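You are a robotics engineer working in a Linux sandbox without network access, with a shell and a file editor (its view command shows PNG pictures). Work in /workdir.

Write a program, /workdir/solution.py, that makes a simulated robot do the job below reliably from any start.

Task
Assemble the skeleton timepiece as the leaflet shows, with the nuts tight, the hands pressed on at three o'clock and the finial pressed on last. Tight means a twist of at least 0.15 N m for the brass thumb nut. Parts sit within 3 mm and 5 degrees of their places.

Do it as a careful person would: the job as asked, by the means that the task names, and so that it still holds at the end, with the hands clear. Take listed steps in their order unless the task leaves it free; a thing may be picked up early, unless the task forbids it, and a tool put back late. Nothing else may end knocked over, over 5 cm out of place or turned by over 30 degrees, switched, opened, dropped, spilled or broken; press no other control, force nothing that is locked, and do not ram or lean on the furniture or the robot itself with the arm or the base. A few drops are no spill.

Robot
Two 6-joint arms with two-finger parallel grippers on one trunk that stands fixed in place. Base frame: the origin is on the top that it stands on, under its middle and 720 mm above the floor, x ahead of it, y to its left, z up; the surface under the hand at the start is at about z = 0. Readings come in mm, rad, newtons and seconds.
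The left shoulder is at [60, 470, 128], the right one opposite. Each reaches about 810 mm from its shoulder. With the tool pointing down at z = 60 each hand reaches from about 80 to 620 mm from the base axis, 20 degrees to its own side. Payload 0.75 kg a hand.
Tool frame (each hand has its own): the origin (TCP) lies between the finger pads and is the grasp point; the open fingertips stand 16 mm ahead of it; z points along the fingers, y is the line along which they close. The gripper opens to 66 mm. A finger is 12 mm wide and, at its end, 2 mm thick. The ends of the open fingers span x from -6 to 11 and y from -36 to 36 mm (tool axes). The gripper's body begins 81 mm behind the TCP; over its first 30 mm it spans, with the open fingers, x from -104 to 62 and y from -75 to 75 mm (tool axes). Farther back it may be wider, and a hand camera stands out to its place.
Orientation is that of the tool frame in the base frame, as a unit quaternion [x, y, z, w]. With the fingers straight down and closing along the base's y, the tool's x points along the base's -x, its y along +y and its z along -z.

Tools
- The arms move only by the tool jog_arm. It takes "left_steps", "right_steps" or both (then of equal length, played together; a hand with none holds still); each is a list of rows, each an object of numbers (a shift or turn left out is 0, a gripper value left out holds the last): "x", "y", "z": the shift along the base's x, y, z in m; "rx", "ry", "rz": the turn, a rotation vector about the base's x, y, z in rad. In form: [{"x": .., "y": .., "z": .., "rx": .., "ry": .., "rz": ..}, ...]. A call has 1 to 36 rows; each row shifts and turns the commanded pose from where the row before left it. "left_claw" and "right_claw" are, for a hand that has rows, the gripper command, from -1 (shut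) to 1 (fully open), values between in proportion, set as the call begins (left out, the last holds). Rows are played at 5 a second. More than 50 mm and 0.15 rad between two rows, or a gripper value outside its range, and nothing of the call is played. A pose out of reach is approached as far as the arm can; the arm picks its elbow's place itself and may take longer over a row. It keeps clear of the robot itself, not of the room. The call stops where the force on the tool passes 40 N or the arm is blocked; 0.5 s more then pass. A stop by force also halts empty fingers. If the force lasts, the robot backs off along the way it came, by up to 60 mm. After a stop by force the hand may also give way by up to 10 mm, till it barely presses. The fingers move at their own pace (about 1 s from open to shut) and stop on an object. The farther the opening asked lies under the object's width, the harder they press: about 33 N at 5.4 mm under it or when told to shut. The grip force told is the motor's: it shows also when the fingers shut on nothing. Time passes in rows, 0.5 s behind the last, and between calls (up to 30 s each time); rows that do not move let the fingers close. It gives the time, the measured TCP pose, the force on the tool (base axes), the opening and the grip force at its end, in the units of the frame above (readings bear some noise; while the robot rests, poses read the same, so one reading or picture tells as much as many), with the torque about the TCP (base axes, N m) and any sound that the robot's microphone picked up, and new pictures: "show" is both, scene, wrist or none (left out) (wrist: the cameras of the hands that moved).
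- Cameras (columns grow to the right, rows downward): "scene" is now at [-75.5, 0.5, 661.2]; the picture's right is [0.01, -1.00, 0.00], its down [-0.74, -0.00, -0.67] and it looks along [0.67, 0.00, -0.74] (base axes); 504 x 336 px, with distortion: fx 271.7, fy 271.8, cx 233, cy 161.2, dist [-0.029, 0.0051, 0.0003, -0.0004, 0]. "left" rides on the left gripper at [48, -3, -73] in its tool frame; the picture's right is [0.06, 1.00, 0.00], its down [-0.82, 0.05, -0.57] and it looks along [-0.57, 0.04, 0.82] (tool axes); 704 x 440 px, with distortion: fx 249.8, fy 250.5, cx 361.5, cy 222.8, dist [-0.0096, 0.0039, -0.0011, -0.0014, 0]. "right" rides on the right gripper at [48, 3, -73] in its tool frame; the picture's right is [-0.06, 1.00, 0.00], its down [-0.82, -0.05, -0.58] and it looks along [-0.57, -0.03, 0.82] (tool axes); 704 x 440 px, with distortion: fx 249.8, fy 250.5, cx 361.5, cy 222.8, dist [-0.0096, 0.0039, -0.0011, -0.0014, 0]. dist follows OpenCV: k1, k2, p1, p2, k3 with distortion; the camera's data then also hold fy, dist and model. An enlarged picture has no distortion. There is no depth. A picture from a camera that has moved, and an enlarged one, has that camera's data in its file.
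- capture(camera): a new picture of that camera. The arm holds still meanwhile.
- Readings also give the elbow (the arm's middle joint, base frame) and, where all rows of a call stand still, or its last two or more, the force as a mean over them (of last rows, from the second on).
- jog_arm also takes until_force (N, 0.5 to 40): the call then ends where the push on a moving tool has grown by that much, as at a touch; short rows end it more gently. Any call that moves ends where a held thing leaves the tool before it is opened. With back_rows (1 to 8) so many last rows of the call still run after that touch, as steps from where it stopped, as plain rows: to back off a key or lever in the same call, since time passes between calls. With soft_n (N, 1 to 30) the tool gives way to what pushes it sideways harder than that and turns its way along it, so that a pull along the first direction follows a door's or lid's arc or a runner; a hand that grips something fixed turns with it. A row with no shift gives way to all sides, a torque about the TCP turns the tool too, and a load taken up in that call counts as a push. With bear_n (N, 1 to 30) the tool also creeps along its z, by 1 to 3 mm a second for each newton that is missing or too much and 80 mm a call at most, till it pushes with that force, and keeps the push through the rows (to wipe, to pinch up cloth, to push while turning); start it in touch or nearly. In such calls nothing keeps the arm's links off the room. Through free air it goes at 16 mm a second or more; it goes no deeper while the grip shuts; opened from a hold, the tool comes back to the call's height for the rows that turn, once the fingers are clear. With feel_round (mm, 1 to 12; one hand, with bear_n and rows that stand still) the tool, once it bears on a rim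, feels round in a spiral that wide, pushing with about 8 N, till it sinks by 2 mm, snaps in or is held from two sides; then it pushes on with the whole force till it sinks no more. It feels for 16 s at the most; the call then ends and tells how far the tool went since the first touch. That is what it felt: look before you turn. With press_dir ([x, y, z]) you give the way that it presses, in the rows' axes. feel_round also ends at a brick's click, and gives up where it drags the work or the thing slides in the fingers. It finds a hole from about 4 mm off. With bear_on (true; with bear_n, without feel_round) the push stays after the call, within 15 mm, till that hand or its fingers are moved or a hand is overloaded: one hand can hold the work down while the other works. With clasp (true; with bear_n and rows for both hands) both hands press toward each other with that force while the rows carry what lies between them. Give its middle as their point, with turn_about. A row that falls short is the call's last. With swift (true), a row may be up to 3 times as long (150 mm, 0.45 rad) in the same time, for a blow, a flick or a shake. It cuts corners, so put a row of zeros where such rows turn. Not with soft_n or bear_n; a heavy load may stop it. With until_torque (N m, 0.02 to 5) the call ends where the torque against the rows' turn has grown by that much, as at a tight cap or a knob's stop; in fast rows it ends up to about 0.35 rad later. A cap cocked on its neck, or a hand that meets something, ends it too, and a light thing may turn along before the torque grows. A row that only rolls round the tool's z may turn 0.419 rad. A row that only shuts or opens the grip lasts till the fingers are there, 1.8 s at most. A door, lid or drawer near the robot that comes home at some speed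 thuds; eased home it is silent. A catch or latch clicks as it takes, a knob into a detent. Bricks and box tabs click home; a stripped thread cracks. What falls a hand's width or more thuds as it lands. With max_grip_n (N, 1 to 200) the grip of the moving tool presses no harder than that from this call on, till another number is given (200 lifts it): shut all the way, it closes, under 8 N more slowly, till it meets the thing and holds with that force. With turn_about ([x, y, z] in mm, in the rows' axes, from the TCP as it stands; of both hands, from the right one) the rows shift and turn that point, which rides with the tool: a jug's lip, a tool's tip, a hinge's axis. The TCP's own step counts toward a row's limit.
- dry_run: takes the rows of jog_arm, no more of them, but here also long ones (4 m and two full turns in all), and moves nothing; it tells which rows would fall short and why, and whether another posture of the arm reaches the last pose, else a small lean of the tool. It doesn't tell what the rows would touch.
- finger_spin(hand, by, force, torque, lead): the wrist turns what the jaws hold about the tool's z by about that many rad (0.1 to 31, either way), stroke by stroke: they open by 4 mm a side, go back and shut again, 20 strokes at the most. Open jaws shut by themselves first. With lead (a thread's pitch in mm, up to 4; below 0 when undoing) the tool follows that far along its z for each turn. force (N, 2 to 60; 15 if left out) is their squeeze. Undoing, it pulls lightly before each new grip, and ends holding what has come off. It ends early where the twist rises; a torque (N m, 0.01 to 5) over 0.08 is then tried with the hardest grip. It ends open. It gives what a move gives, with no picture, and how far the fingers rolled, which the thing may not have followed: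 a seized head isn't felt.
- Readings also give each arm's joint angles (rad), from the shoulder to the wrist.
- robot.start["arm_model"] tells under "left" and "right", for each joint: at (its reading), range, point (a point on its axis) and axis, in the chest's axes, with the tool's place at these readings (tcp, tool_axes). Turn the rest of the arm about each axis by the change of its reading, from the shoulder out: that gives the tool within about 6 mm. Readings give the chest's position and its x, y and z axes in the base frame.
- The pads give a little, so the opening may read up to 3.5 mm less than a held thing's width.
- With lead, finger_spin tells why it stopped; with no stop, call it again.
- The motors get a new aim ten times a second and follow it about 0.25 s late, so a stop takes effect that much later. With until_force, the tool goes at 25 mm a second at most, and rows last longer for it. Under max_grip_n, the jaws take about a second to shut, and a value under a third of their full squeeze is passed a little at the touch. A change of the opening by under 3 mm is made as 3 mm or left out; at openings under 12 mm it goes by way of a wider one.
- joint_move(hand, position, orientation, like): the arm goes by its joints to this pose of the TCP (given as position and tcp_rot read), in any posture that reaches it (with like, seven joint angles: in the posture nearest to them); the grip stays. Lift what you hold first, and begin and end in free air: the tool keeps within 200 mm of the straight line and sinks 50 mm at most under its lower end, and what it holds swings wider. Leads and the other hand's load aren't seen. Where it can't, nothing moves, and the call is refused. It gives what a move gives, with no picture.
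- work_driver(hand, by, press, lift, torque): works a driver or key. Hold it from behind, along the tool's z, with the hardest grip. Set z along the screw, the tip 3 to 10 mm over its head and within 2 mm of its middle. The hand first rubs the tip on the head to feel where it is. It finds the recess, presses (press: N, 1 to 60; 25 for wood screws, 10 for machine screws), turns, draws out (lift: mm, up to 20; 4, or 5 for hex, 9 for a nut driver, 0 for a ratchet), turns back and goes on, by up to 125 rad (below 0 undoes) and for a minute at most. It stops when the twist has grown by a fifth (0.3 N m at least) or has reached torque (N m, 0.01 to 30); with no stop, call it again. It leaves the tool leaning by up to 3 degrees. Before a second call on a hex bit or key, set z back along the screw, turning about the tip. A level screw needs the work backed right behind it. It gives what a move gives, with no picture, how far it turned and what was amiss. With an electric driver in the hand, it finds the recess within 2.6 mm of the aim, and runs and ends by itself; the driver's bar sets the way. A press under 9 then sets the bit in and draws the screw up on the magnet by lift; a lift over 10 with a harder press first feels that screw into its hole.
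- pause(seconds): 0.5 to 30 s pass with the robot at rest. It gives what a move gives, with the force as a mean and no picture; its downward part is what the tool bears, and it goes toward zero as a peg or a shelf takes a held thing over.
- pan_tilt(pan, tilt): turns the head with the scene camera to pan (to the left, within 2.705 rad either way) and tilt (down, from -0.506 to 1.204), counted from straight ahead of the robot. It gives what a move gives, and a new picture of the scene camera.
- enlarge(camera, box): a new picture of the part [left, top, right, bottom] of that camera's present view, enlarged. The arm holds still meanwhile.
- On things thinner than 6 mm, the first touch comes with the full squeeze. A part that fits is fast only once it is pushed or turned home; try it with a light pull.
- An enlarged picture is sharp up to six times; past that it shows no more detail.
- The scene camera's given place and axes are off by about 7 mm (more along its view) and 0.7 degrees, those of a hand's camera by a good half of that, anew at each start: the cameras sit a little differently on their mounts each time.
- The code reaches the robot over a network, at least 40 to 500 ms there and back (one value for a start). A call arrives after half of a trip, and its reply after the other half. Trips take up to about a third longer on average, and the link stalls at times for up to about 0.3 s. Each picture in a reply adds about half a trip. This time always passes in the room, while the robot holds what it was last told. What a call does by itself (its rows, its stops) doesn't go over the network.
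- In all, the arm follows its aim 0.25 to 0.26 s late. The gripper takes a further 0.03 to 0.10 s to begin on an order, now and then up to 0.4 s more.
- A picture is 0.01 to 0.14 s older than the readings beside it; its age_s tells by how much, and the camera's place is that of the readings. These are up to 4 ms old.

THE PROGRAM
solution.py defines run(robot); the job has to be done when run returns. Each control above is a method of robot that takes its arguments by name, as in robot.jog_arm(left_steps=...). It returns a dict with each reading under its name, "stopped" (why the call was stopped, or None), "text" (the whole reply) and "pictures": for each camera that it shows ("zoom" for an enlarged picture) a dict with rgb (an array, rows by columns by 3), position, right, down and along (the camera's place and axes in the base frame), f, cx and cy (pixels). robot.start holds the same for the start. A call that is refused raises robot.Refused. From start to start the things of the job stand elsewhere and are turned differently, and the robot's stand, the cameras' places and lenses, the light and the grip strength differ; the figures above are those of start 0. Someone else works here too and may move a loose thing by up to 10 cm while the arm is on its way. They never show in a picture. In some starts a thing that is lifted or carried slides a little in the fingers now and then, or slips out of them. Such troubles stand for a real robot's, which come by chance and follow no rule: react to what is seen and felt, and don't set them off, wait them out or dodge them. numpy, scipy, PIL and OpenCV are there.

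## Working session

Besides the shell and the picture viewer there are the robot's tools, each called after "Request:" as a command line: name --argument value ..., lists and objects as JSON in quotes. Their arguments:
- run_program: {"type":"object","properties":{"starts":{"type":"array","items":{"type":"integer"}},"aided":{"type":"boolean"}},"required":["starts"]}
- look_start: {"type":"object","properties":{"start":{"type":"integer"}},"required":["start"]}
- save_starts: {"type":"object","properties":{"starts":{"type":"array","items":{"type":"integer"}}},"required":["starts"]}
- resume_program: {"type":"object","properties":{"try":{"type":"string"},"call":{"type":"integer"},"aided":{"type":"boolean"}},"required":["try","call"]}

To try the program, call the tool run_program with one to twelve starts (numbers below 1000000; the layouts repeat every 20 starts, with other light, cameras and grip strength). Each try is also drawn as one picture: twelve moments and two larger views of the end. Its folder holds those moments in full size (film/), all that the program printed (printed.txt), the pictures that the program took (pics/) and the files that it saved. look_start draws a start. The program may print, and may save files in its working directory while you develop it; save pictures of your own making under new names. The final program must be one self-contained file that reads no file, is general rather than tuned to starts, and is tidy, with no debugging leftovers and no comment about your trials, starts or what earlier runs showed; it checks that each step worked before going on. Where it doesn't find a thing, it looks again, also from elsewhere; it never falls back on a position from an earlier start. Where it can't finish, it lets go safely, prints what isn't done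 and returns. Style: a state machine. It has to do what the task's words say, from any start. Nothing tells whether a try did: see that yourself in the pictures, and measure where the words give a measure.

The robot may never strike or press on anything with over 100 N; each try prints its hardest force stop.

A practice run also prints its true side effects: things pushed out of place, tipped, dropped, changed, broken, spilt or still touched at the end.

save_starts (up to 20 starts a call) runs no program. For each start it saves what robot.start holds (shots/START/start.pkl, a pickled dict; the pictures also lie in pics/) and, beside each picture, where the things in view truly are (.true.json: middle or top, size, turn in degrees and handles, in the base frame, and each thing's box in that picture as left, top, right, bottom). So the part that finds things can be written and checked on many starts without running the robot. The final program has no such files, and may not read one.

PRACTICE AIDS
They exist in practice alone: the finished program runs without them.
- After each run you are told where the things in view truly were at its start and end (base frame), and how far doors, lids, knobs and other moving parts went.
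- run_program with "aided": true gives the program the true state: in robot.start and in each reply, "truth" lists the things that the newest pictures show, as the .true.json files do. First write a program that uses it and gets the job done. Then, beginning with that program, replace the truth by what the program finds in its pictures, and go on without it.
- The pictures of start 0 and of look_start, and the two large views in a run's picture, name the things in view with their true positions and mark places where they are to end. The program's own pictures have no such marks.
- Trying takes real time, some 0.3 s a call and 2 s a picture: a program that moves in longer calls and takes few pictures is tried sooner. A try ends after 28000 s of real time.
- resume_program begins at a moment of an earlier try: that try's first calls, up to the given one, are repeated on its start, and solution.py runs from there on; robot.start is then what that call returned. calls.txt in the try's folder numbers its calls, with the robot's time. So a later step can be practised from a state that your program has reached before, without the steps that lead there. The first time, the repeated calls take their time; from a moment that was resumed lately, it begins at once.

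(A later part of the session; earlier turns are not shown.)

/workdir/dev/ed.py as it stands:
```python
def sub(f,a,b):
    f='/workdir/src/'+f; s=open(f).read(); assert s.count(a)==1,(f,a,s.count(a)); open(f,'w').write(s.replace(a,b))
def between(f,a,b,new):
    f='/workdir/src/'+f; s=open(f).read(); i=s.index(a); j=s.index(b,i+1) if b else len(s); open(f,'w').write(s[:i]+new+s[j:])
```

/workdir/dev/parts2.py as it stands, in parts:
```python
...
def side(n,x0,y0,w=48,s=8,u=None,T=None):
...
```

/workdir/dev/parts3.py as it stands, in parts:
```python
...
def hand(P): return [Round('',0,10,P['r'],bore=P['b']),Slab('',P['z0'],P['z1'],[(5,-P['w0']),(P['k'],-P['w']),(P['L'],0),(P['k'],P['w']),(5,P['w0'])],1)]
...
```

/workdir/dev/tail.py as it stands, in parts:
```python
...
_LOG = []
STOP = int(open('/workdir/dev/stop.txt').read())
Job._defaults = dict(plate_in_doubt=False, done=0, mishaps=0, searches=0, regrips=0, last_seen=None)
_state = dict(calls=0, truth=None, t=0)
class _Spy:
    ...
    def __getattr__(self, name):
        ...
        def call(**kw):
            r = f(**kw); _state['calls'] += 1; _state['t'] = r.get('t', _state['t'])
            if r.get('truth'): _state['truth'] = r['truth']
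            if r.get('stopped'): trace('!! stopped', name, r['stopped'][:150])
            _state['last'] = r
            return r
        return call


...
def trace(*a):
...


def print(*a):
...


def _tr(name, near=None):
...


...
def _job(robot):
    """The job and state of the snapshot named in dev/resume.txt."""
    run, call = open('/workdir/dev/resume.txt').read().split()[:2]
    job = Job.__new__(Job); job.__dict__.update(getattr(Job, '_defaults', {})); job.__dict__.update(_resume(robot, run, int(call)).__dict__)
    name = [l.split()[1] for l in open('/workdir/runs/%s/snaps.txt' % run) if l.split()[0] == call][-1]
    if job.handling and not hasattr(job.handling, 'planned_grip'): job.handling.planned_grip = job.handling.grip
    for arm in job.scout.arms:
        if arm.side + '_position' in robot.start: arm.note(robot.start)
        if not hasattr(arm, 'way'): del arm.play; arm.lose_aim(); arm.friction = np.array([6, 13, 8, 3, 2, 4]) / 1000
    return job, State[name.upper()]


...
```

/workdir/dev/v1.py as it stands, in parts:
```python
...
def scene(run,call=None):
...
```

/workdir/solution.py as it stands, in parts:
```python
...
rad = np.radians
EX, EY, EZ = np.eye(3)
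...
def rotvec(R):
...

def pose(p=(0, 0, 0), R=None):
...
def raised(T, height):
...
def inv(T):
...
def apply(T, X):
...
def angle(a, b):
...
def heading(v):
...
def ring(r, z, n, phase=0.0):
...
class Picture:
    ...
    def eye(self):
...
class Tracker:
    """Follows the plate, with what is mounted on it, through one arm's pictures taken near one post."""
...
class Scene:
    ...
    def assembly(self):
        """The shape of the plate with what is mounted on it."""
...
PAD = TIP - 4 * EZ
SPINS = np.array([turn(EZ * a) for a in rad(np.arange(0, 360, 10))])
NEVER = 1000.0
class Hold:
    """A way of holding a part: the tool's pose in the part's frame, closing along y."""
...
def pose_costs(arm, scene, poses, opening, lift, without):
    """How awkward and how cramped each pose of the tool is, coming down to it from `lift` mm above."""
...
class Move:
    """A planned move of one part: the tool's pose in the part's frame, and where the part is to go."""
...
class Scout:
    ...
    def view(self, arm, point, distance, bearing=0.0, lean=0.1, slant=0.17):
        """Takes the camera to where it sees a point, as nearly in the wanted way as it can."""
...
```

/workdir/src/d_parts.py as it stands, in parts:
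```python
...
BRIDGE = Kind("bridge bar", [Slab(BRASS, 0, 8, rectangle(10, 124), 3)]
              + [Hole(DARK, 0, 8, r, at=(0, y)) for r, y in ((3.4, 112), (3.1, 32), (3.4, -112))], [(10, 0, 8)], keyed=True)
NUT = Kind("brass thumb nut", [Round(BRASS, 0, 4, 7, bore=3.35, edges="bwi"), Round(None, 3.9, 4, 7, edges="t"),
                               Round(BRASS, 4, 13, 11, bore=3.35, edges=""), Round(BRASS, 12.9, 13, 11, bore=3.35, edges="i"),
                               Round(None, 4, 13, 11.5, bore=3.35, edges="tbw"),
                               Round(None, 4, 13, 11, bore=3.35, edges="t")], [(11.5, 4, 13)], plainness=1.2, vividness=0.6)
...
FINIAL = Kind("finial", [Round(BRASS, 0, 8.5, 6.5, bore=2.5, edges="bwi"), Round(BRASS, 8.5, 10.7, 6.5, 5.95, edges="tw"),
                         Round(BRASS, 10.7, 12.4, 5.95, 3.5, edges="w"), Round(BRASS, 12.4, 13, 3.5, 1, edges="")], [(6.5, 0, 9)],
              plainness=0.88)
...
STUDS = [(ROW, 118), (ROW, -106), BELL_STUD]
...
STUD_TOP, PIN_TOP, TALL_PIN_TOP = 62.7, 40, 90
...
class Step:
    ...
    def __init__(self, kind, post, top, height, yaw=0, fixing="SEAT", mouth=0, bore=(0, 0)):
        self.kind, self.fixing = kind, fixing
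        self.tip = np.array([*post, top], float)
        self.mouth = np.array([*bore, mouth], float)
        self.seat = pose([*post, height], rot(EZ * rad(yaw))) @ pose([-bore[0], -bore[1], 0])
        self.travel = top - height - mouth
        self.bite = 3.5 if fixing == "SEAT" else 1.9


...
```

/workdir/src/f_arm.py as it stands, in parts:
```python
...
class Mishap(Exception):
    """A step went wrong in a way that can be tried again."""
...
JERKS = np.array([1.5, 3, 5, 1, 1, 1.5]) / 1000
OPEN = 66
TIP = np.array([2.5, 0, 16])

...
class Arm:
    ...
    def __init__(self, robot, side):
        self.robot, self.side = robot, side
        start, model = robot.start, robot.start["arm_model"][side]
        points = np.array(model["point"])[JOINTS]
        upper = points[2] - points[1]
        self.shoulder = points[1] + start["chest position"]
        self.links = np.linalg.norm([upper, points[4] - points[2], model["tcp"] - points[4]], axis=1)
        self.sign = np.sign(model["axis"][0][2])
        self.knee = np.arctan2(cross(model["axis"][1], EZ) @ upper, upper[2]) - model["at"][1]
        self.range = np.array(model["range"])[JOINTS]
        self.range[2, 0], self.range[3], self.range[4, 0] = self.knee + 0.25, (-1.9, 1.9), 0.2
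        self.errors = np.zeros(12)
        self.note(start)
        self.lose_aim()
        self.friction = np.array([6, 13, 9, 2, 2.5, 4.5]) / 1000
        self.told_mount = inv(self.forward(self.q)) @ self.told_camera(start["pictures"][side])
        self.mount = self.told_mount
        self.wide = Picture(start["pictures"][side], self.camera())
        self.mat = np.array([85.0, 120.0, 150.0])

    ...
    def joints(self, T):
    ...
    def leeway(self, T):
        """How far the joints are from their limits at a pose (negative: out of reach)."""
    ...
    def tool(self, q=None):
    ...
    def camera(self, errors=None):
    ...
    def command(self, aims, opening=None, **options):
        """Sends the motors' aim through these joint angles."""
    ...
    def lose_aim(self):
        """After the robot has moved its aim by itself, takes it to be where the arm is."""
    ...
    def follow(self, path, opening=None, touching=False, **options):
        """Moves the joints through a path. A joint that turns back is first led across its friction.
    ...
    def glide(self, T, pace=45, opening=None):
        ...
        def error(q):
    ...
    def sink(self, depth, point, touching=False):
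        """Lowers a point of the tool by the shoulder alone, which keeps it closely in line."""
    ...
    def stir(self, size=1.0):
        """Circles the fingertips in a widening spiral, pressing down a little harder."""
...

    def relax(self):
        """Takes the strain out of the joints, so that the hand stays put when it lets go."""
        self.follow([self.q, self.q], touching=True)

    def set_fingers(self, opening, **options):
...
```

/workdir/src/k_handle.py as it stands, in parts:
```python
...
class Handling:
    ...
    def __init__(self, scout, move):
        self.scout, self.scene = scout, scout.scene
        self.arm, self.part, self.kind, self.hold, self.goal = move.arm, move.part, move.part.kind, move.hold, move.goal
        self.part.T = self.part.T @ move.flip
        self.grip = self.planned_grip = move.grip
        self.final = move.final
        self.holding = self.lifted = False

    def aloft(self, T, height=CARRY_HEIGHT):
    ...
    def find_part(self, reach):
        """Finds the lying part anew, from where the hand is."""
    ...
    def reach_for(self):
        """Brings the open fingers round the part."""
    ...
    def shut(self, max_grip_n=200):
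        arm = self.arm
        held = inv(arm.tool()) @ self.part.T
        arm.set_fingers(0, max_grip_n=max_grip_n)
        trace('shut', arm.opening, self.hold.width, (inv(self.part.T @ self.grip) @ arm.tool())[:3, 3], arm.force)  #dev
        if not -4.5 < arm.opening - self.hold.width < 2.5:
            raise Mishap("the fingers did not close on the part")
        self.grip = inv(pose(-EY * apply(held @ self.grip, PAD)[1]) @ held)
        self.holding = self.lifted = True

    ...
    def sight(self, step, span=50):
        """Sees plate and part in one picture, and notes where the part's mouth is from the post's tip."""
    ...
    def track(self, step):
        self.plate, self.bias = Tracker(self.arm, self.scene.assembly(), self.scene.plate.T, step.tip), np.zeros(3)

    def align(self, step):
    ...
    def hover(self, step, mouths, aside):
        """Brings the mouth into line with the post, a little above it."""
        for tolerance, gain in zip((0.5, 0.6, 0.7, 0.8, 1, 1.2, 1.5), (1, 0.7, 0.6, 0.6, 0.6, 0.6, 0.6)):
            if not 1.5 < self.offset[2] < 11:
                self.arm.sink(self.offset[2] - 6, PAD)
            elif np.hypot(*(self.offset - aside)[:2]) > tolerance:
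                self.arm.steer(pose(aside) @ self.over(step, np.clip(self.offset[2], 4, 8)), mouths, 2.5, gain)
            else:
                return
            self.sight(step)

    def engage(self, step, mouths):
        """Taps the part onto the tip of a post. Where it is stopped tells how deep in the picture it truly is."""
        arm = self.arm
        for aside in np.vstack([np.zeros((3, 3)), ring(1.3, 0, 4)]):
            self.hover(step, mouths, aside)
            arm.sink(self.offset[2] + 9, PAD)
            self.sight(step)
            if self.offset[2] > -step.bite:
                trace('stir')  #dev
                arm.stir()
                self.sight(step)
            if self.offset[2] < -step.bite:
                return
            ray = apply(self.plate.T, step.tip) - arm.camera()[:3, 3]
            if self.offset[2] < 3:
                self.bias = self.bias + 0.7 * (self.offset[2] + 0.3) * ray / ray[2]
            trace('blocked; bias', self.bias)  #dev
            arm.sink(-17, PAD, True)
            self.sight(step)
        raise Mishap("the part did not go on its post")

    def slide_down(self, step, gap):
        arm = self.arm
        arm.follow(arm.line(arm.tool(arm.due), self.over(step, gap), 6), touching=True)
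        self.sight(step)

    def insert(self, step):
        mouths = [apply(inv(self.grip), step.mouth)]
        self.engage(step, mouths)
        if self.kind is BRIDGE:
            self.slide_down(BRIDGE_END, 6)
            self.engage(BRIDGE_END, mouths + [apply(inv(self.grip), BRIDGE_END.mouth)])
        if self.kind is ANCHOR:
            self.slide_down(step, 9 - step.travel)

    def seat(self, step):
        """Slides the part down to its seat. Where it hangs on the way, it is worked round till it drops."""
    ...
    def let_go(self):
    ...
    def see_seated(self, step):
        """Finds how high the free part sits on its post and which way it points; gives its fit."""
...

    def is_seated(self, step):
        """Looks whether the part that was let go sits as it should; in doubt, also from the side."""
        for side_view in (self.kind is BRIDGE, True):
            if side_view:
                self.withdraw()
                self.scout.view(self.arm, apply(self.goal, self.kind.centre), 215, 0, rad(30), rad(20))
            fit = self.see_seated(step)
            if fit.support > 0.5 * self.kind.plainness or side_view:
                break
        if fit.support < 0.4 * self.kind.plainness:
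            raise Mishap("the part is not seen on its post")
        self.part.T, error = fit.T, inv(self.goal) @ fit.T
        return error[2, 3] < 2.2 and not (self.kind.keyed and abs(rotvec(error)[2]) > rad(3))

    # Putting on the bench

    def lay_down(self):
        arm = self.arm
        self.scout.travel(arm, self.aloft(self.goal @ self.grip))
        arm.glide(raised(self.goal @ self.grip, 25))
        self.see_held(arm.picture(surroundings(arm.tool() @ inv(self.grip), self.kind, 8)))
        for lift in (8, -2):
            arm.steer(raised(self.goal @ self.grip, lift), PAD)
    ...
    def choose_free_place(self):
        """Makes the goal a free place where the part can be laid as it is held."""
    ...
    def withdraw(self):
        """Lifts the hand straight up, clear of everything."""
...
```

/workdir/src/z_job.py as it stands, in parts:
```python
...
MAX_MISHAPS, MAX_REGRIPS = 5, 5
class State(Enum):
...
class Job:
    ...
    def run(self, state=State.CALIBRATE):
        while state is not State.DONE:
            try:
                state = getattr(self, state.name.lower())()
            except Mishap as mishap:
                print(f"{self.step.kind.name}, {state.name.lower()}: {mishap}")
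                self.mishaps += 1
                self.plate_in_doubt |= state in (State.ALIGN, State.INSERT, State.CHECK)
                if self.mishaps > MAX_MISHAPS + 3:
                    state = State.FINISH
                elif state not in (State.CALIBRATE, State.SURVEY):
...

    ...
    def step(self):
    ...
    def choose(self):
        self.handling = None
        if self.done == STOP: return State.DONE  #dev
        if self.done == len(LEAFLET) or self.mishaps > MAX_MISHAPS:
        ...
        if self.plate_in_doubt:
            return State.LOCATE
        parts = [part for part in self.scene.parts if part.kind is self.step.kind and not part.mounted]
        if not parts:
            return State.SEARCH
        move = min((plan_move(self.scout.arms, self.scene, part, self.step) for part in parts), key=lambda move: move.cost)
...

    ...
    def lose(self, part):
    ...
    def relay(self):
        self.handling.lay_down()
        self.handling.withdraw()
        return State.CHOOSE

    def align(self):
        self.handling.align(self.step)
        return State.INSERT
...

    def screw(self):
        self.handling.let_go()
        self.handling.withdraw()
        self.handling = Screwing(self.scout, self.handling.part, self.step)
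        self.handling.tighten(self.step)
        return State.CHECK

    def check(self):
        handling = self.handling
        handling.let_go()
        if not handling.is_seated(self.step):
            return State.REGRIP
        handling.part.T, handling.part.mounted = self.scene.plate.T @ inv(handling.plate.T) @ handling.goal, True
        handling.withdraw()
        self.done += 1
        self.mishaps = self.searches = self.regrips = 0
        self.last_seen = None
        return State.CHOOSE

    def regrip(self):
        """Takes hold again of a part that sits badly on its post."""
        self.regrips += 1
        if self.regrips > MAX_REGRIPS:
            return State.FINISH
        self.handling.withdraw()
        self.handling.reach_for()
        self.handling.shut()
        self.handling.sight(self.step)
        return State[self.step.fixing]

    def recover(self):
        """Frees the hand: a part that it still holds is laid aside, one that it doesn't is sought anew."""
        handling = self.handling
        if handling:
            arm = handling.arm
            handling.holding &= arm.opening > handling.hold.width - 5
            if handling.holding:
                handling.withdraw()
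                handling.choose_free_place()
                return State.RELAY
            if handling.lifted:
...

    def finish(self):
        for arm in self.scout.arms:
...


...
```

View /workdir/view/m.png

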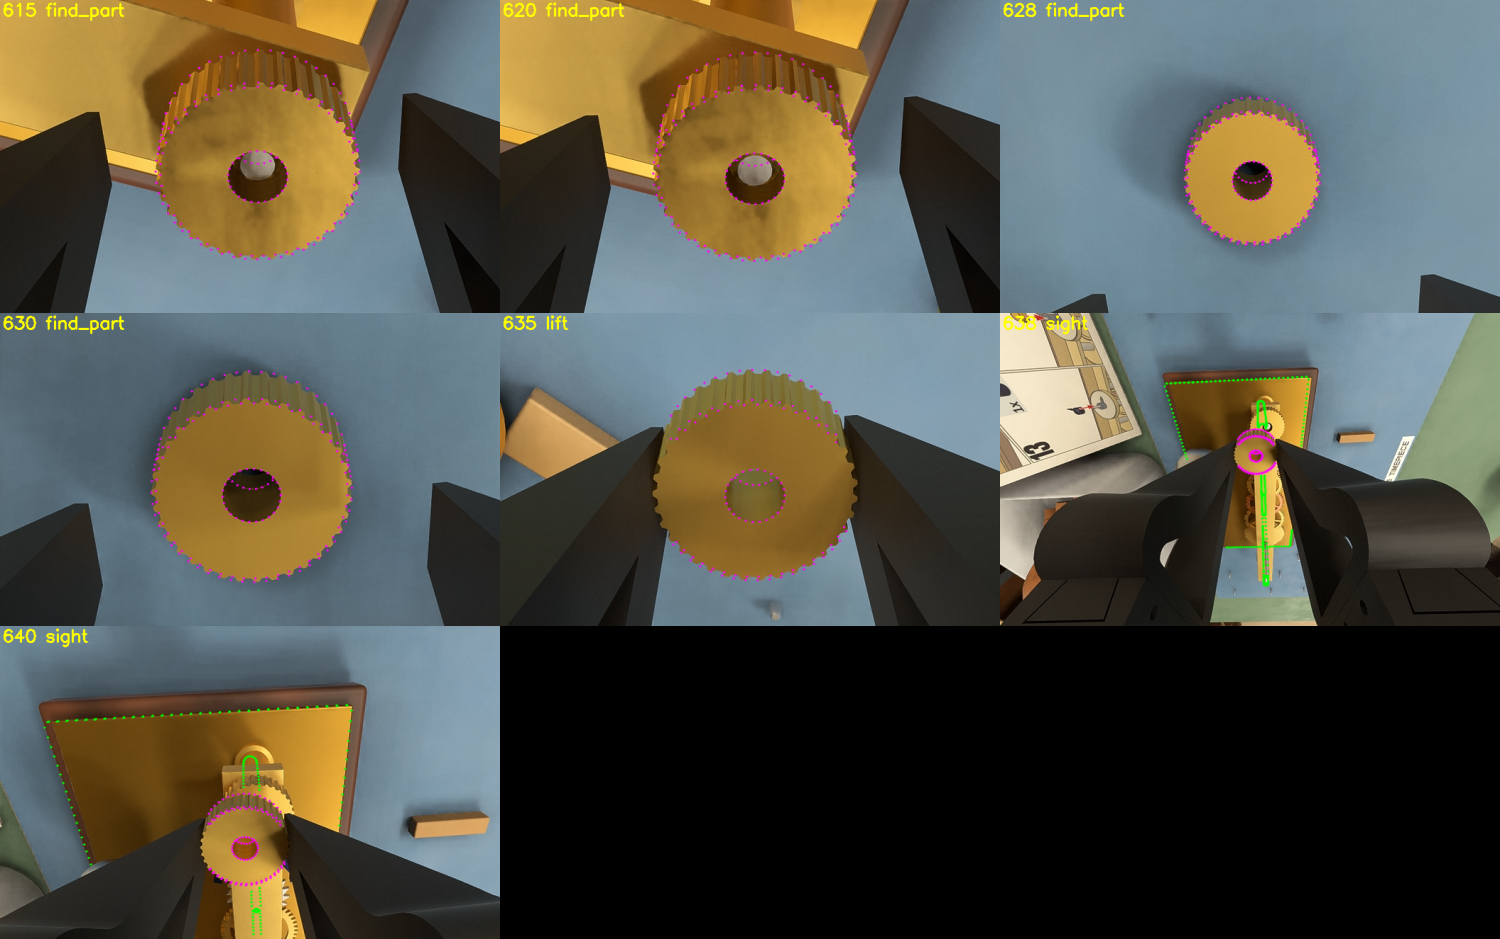

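```bash
cd /workdir && cat > src/l_fasten.py <<'E'
# ------------------------------------------------------- screwing, pressing

THREAD_PITCH, TIGHT = 1.0, 0.25


def plan_strokes(arms, scene, part, seat):
    """The move with the longest strokes on a nut, and the spins of one stroke (clockwise)."""
    best = (-NEVER,)
    for arm, pitch in product(arms, rad([0, 10, 20, 30, 40])):
        hold = Hold(NUT, NUT.bands[0], pitch, 10)
        poses = seat @ SPINS @ hold.T
        able = (pose_costs(arm, scene, poses, hold.opening, 40, part) < 12) & (arm.leeway(poses) > 0.17)
        able &= np.abs(arm.joints(poses)[:, 5]) < 2.6
        for first in np.flatnonzero(able):
            spins = (first - np.arange(len(SPINS))) % len(SPINS)
            spins = spins[:able[spins].argmin()]
            best = max(best, (len(spins) - 9 * pitch, arm, hold, SPINS[spins]), key=lambda plan: plan[0])
    if best[0] < 0:
        raise Mishap("found no way to turn it")
    _, arm, hold, spins = best
    trace('strokes', arm.side, np.degrees(hold.pitch), len(spins))  #dev
    return Move(0, arm, part, hold, np.eye(4), spins[0] @ hold.T, seat), spins


class Screwing(Handling):
    """Runs a nut that stands on its stud down, stroke by stroke, and tightens it."""

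    def __init__(self, scout, part, step):
        seat = scout.scene.plate.T @ step.seat
        part.T = raised(seat, np.clip(part.T[2, 3] - seat[2, 3], 0, 7))
        move, self.spins = plan_strokes(scout.arms, scout.scene, part, seat)
        super().__init__(scout, move)
        self.on_post = True
        self.track(step)

    def twist(self):
        """The torque in the wrist's last joint, with its friction (N m, clockwise)."""
        return -self.arm.torque @ self.arm.tool()[:3, 2]

    def stroke(self, height, brisk):
        """Joint angles along a stroke, with the nut's foot at this height."""
        poses = pose([*self.part.T[:2, 3], height], self.goal[:3, :3]) @ self.spins @ self.hold.T
        path = self.arm.joints(poses)
        return list(path[(len(path) - 1) % 2::2] if brisk and self.hold.pitch == 0 else path)

    def wring(self, idle):
        """Twists with a firm grip, a little at a time; tells whether the nut withstands enough."""
        arm = self.arm
        arm.set_fingers(0, max_grip_n=26)
        start = arm.q[5]
        for _ in range(12):
            twist = (self.twist() - idle) * np.cos(self.hold.pitch)
            trace('  wring', twist, 'turned %.1f' % np.degrees(arm.q[5] - start), arm.force, arm.opening)  #dev
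            if twist > TIGHT or abs(arm.q[5] - start) > 0.2:
                return twist > TIGHT
            arm.command([arm.aim + np.eye(6)[5] * arm.sign * np.clip((TIGHT + 0.06 - twist) / STIFFNESS[5], 0.012, 0.03)] * 2)
        return False

    def tighten(self):
        arm, seat, idle = self.arm, self.goal[2, 3], 0.1
        lead = THREAD_PITCH * (len(self.spins) - 1) / len(SPINS)
        self.reach_for()
        for _ in range(int(13 / lead)):
            if not self.find_part(3):
                raise Mishap("the nut is not seen on its stud")
            height = self.part.T[2, 3]
            brisk = height - lead > seat + 1.3
            self.shut(8)
            if brisk:
                arm.follow(self.stroke(height - 2, True), touching=True, swift=self.hold.pitch == 0)
            else:
                arm.follow(self.stroke(height - 2, False), touching=True, until_torque=0.13)
            trace('stroke', height - seat, brisk, 'twist', self.twist(), arm.force, 'miss', apply(arm.tool(), PAD) - apply(arm.tool(arm.due), PAD), arm.opening, _tr('brass thumb nut', self.goal[:3, 3]))  #dev
            if not brisk and (arm.stopped or self.twist() > idle + 0.1) and self.wring(idle):
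                self.fast = True
                return
            arm.set_fingers(self.hold.opening)
            self.holding = False
            back = self.stroke(max(height - lead, seat), True)[::-1]
            back = back[np.abs(np.array(back)[:, 5] - arm.q[5]).argmin():]
            arm.follow(back, swift=self.hold.pitch == 0)
            idle += 0.3 * (np.clip(-self.twist(), 0.05, 0.2) - idle)
        raise Mishap("it did not get tight")


E
cd dev && python - <<'E'
from ed import *
sub('f_arm.py','''OPEN = 66
''','''STIFFNESS = np.array([43, 265, 227, 10.4, 37, 10.4])
OPEN = 66
''')
sub('f_arm.py','''                self.lose_aim()
                raise Mishap(self.stopped)
''','''                self.lose_aim()
                if "until_torque" in options:
                    return
                raise Mishap(self.stopped)
''')
sub('f_arm.py','''    def relax(self):''','''    def push(self, force, point):
        """Strains the joints so that a point of the tool presses straight down harder by so many newtons."""
        rates = np.array([apply(self.tool(self.q + 1e-4 * e) - self.tool(), point)[2] for e in np.eye(6)]) / 1e-4
        strain = -force * rates / 1000 / STIFFNESS
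        self.due = self.due + strain
        self.command([self.aim + share * strain for share in np.linspace(0, 1, int(abs(force) / 4) + 2)[1:]])

    def relax(self):''')
sub('k_handle.py','''        self.holding = self.lifted = False
''','''        self.holding = self.lifted = self.on_post = self.fast = False
        self.plate = self.scene.plate
''')
sub('k_handle.py','''        self.plate, self.bias = Tracker(self.arm, self.scene.assembly(), self.scene.plate.T, step.tip), np.zeros(3)
''','''        """Begins to follow the plate, from where the scene has it."""
        self.goal = self.scene.plate.T @ inv(self.plate.T) @ self.goal
        self.plate, self.bias = Tracker(self.arm, self.scene.assembly(), self.scene.plate.T, step.tip), np.zeros(3)
''')
between('k_handle.py','    def engage(','    def slide_down(','''    def tap(self, step, mouths, aside):
        self.hover(step, mouths, aside)
        self.arm.sink(self.offset[2] + 9, PAD)
        self.sight(step)

    def back_off(self, step, trust):
        """Lifts the part off the post's tip. Where it was stopped tells how deep in the picture the tip truly is."""
        ray = apply(self.plate.T, step.tip) - self.arm.camera()[:3, 3]
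        if abs(self.offset[2]) < 3.5:
            self.bias = self.bias + trust * self.offset[2] * ray / ray[2]
        trace('blocked; bias', self.bias)  #dev
        self.arm.sink(-17, PAD, True)
        self.sight(step)

    def engage(self, step, mouths):
        """Taps the part onto the tip of a post. One that goes on only a little way first feels how high the tip is."""
        if step.bite < 3:
            self.tap(step, mouths, 4.3 * self.arm.tool()[:3, 1] * [1, 1, 0])
            self.back_off(step, 1)
        for aside in np.vstack([np.zeros((3, 3)), ring(1.3, 0, 4)]):
            self.tap(step, mouths, aside)
            if self.offset[2] > -step.bite:
                trace('stir')  #dev
                self.arm.stir()
                self.sight(step)
            if self.offset[2] < -step.bite:
                return
            self.back_off(step, 0.7 * (step.bite > 3))
        raise Mishap("the part did not go on its post")

''')
sub('k_handle.py','''        for tolerance, gain in zip((0.5, 0.6, 0.7, 0.8, 1, 1.2, 1.5), (1, 0.7, 0.6, 0.6, 0.6, 0.6, 0.6)):
''','''        for tolerance, gain in zip((0.5, 0.6, 0.7, 0.8, 1, 1.2, 1.5), (1, 0.7, 0.6, 0.6, 0.6, 0.6, 0.6)):
            tolerance = max(tolerance, np.linalg.norm(aside) / 3.5)
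''')
sub('k_handle.py','''            self.slide_down(step, 9 - step.travel)
''','''            self.slide_down(step, 9 - step.travel)
        self.on_post = True
''')
sub('k_handle.py','''        arm = self.arm
        arm.relax()
        arm.set_fingers(min(OPEN, self.hold.width + 8))
        self.holding = False
        arm.glide(raised(arm.tool(), 25), 12)
''','''        arm = self.arm
        arm.relax()
        arm.set_fingers(min(OPEN, self.hold.width + 8), max_grip_n=200)
        self.holding = False
        arm.glide(raised(arm.tool(), 25), 12)
''')
between('k_handle.py','    def is_seated(','    # Putting on the bench','''    def is_seated(self, step, near):
        """Looks whether the free part sits as it should: from where the hand is, if that is near, else from the side."""
        fit = self.see_seated(step) if near and self.kind is not BRIDGE else None
        for bearing in (0, 0.7 * self.arm.sign):
            if fit is None or fit.support < 0.5 * self.kind.plainness:
                self.withdraw()
                self.scout.view(self.arm, apply(self.goal, self.kind.centre), 215, bearing, rad(30), rad(20))
                fit = self.see_seated(step)
        if fit.support < 0.4 * self.kind.plainness:
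            self.on_post = False
            raise Mishap("the part is not seen on its post")
        self.part.T, error = fit.T, inv(self.goal) @ fit.T
        return error[2, 3] < 2.2 and not (self.kind.keyed and abs(rotvec(error)[2]) > rad(3))

    def plate_has_strayed(self):
        posts = [[*post, STUD_TOP] for post in STUDS]
        return np.linalg.norm(apply(self.plate.T, posts) - apply(self.scene.plate.T, posts), axis=1).max() > 6

''')
sub('d_parts.py','''self.bite = 3.5 if fixing == "SEAT" else 1.9''','''self.bite = 1.9 if kind in (NUT, FINIAL) else 3.5''')
between('z_job.py','    def screw(','    def finish(','''    def screw(self):
        if self.handling.holding:
            self.handling.let_go()
        self.handling.withdraw()
        self.handling = Screwing(self.scout, self.handling.part, self.step)
        self.handling.tighten()
        return State.CHECK

    def press(self):
        self.handling.press(self.step)
        return State.CHECK

    def check(self):
        handling, near = self.handling, self.handling.holding
        if near:
            handling.let_go()
        else:
            handling.track(self.step)
        if not (handling.is_seated(self.step, near) and (handling.fast or self.step.fixing == "SEAT")):
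            return State.REGRIP
        handling.part.T, handling.part.mounted = self.scene.plate.T @ inv(handling.plate.T) @ handling.goal, True
        self.plate_in_doubt = handling.plate_has_strayed()
        self.done += 1
        self.mishaps = self.searches = self.regrips = 0
        self.handling = self.last_seen = None
        handling.withdraw()
        return State.CHOOSE

    def regrip(self):
        """Takes hold again of a part that sits badly on its post."""
        self.regrips += 1
        if self.regrips > MAX_REGRIPS:
            return State.FINISH
        if self.step.kind is not NUT:
            self.handling.withdraw()
            self.handling.reach_for()
            self.handling.shut()
            self.handling.sight(self.step)
        return State[self.step.fixing]

    def recover(self):
        """Frees the hand. A part on its post stays there, one that is still held is laid aside, any other is sought anew."""
        handling = self.handling
        if handling:
            arm = handling.arm
            handling.holding &= arm.opening > handling.hold.width - 5
            if handling.holding and not handling.on_post:
                handling.withdraw()
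                handling.choose_free_place()
                return State.RELAY
            if handling.holding:
                handling.let_go()
            arm.set_fingers(handling.hold.opening)
            handling.withdraw()
            if not handling.on_post:
                self.lose(handling.part)
                self.handling = None
        return State.CHOOSE

''')
sub('z_job.py','''        self.handling = None
        if self.done == STOP''','''        if self.done == STOP''')
sub('z_job.py','''            return State.LOCATE
''','''            return State.LOCATE
        if self.handling:
            return State.CHECK
''')
sub('z_job.py','''        self.handling.withdraw()
        return State.CHOOSE

    def align''','''        self.handling.withdraw()
        self.handling = None
        return State.CHOOSE

    def align''')
sub('z_job.py','''                print(f"{self.step.kind.name}, {state.name.lower()}: {mishap}")
''','''                print(f"step {self.done + 1}, {state.name.lower()}: {mishap}")
                if self.done >= FRAGILE: return  #dev
''')
sub('z_job.py','(State.ALIGN, State.INSERT, State.CHECK)','(State.ALIGN, State.INSERT, State.SEAT, State.SCREW, State.PRESS, State.CHECK)')
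s=open('tail.py').read()
s=s.replace("STOP = int(open('/workdir/dev/stop.txt').read())","STOP, FRAGILE = map(int, open('/workdir/dev/stop.txt').read().split())")
s=s.replace("            _state['last'] = r\n","            _state['last'] = r\n            odd = [l for l in r.get('text', '').splitlines() if any(w in l.lower() for w in ('sound', 'click', 'thud', 'crack', 'heard'))]\n            if odd: trace('sound', odd, {k: v for k, v in r.items() if 'sound' in k or 'heard' in k})\n")
s=s.replace("    for arm in job.scout.arms:\n        if arm.side","    if name == 'choose' and job.handling and not getattr(job.handling, 'on_post', 0): job.handling = None\n    if job.handling: job.handling.__dict__ = {**dict(on_post=False, fast=False, plate=job.scene.plate), **job.handling.__dict__}\n    for arm in job.scout.arms:\n        if arm.side")
open('tail.py','w').write(s)
E
echo "99 11" > stop.txt; cd ..; python dev/build.py dev; cd dev; cat > t19.py <<'E'
from lg import *
src=open('/workdir/solution.py').read(); G={}; exec(src,G); G['trace']=print
class R: start={}; Refused=Exception
for run,c in (('024_start3',534),('024_start6',511),('024_start7',548),('024_start13',558)):
    job=G['_resume'](R,run,c); sc=job.scout; S=job.scene
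    print(run,[p.kind.name[:4] for p in S.parts if not p.mounted])
    for st in G['LEAFLET'][11:]:
        P=[p for p in S.parts if p.kind is st.kind and not p.mounted]
        if not P: print('  missing',st.kind.name); continue
        t=time.time(); m=min((G['plan_move'](sc.arms,S,p,st) for p in P),key=lambda m:m.cost)
        print('  ',st.kind.name,m.part.T[:3,3].round(),round(np.degrees(angle(m.part.T[:3,2],EZ))),'cost %.1f'%m.cost,m.hold and (m.arm.side,m.final,round(np.degrees(m.hold.pitch)),apply(m.hold.T,PAD)[2].round(1),'cam dir',round(np.degrees(heading(m.grip[:3,0])))),'%.1fs'%(time.time()-t))
        m.part.T,m.part.mounted=S.plate.T@st.seat,True
E
python t19.py
```

```text
024_start3 ['bras', 'bras', 'bras', 'hour', 'fini', 'minu', 'cloc']
   brass thumb nut [ 331. -189.    9.] 0 cost 6.9 ('right', True, 40, np.float64(9.7), 'cam dir', -100) 4.3s
   brass thumb nut [ 330. -258.   10.] 0 cost 1.5 ('right', True, 0, np.float64(7.3), 'cam dir', -130) 2.5s
   brass thumb nut [ 320. -329.    9.] 0 cost 2.3 ('right', True, 10, np.float64(7.3), 'cam dir', -150) 1.2s
   clock face [ 413. -377.   13.] 12 cost 2.6 ('right', True, 20, np.float64(7.3), 'cam dir', -120) 1.4s
   hour hand [ 369. -213.    9.] 0 cost 10.0 ('right', True, -20, np.float64(9.0), 'cam dir', 120) 1.4s
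   minute hand [ 510. -396.    0.] 0 cost 28.9 ('right', False, 40, np.float64(9.0), 'cam dir', -20) 4.5s
   finial [ 489. -321.   12.] 0 cost 4.3 ('right', True, 20, np.float64(5.7), 'cam dir', -170) 1.3s
024_start6 ['bras', 'bras', 'bras', 'fini', 'minu', 'cloc']
   brass thumb nut [ 316. -144.    6.] 0 cost 6.6 ('left', True, 30, np.float64(9.7), 'cam dir', 140) 4.6s
   brass thumb nut [ 312. -331.    8.] 0 cost 2.0 ('right', True, 0, np.float64(7.3), 'cam dir', -150) 2.4s
   brass thumb nut [ 322. -261.    6.] 0 cost 3.0 ('right', True, 10, np.float64(9.7), 'cam dir', -140) 1.2s
   clock face [ 409. -375.   12.] 11 cost 2.5 ('right', True, 20, np.float64(7.3), 'cam dir', -110) 1.4s
  missing hour hand
   minute hand [ 513. -400.   -4.] 0 cost 21.1 ('right', False, 50, np.float64(9.0), 'cam dir', -40) 3.0s
   finial [ 475. -323.   10.] 0 cost 5.6 ('right', True, 20, np.float64(5.7), 'cam dir', -160) 1.3s
024_start7 ['bras', 'bras', 'bras', 'hour', 'fini', 'cloc', 'minu']
   brass thumb nut [ 235. -145.    7.] 0 cost 4.1 ('left', True, 20, np.float64(9.7), 'cam dir', 110) 4.4s
   brass thumb nut [ 329. -259.    7.] 0 cost 2.4 ('right', True, 0, np.float64(9.7), 'cam dir', -140) 2.5s
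   brass thumb nut [ 320. -330.    5.] 0 cost 4.0 ('right', True, 10, np.float64(9.7), 'cam dir', -150) 1.3s
   clock face [ 393. -239.   10.] 7 cost 3.7 ('right', True, 20, np.float64(9.7), 'cam dir', -120) 1.3s
   hour hand [ 504. -180.    5.] 0 cost 9.9 ('right', False, -20, np.float64(9.0), 'cam dir', -70) 3.8s
   minute hand [ 428. -224.    4.] 0 cost 11.5 ('right', True, 20, np.float64(9.0), 'cam dir', -130) 0.7s
   finial [ 514. -332.   10.] 0 cost 5.6 ('right', True, 20, np.float64(5.7), 'cam dir', 180) 0.8s
024_start13 ['bras', 'bras', 'bras', 'hour', 'fini', 'minu', 'cloc']
   brass thumb nut [ 243. -173.    8.] 0 cost 4.7 ('left', True, 30, np.float64(9.7), 'cam dir', 110) 3.9s
   brass thumb nut [ 319. -328.    8.] 0 cost 1.7 ('right', True, 0, np.float64(7.3), 'cam dir', -160) 2.3s
   brass thumb nut [ 328. -258.    8.] 0 cost 2.8 ('right', True, 10, np.float64(7.3), 'cam dir', -150) 1.2s
   clock face [ 421. -395.    6.] 21 cost 4.3 ('right', True, -20, np.float64(9.7), 'cam dir', 30) 1.3s
   hour hand [ 423. -169.    7.] 0 cost 11.1 ('right', True, -30, np.float64(9.0), 'cam dir', 170) 1.2s
   minute hand [ 479. -274.    7.] 0 cost 7.3 ('right', True, -20, np.float64(9.0), 'cam dir', 30) 1.0s
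   finial [ 449. -320.   10.] 0 cost 5.1 ('right', True, 20, np.float64(5.7), 'cam dir', -160) 1.2s
```

```bash
cd /workdir && ls && wc -l src/*.py
```

```text
dev
pics
runs
shots
solution.py
src
start0
view
    99 src/a_geometry.py
   165 src/b_shapes.py
   189 src/c_picture.py
   154 src/d_parts.py
   246 src/e_search.py
   331 src/f_arm.py
    84 src/g_plate.py
   111 src/h_scene.py
   134 src/i_grasp.py
   161 src/j_scout.py
   273 src/k_handle.py
    85 src/l_fasten.py
   205 src/z_job.py
  2237 total
```

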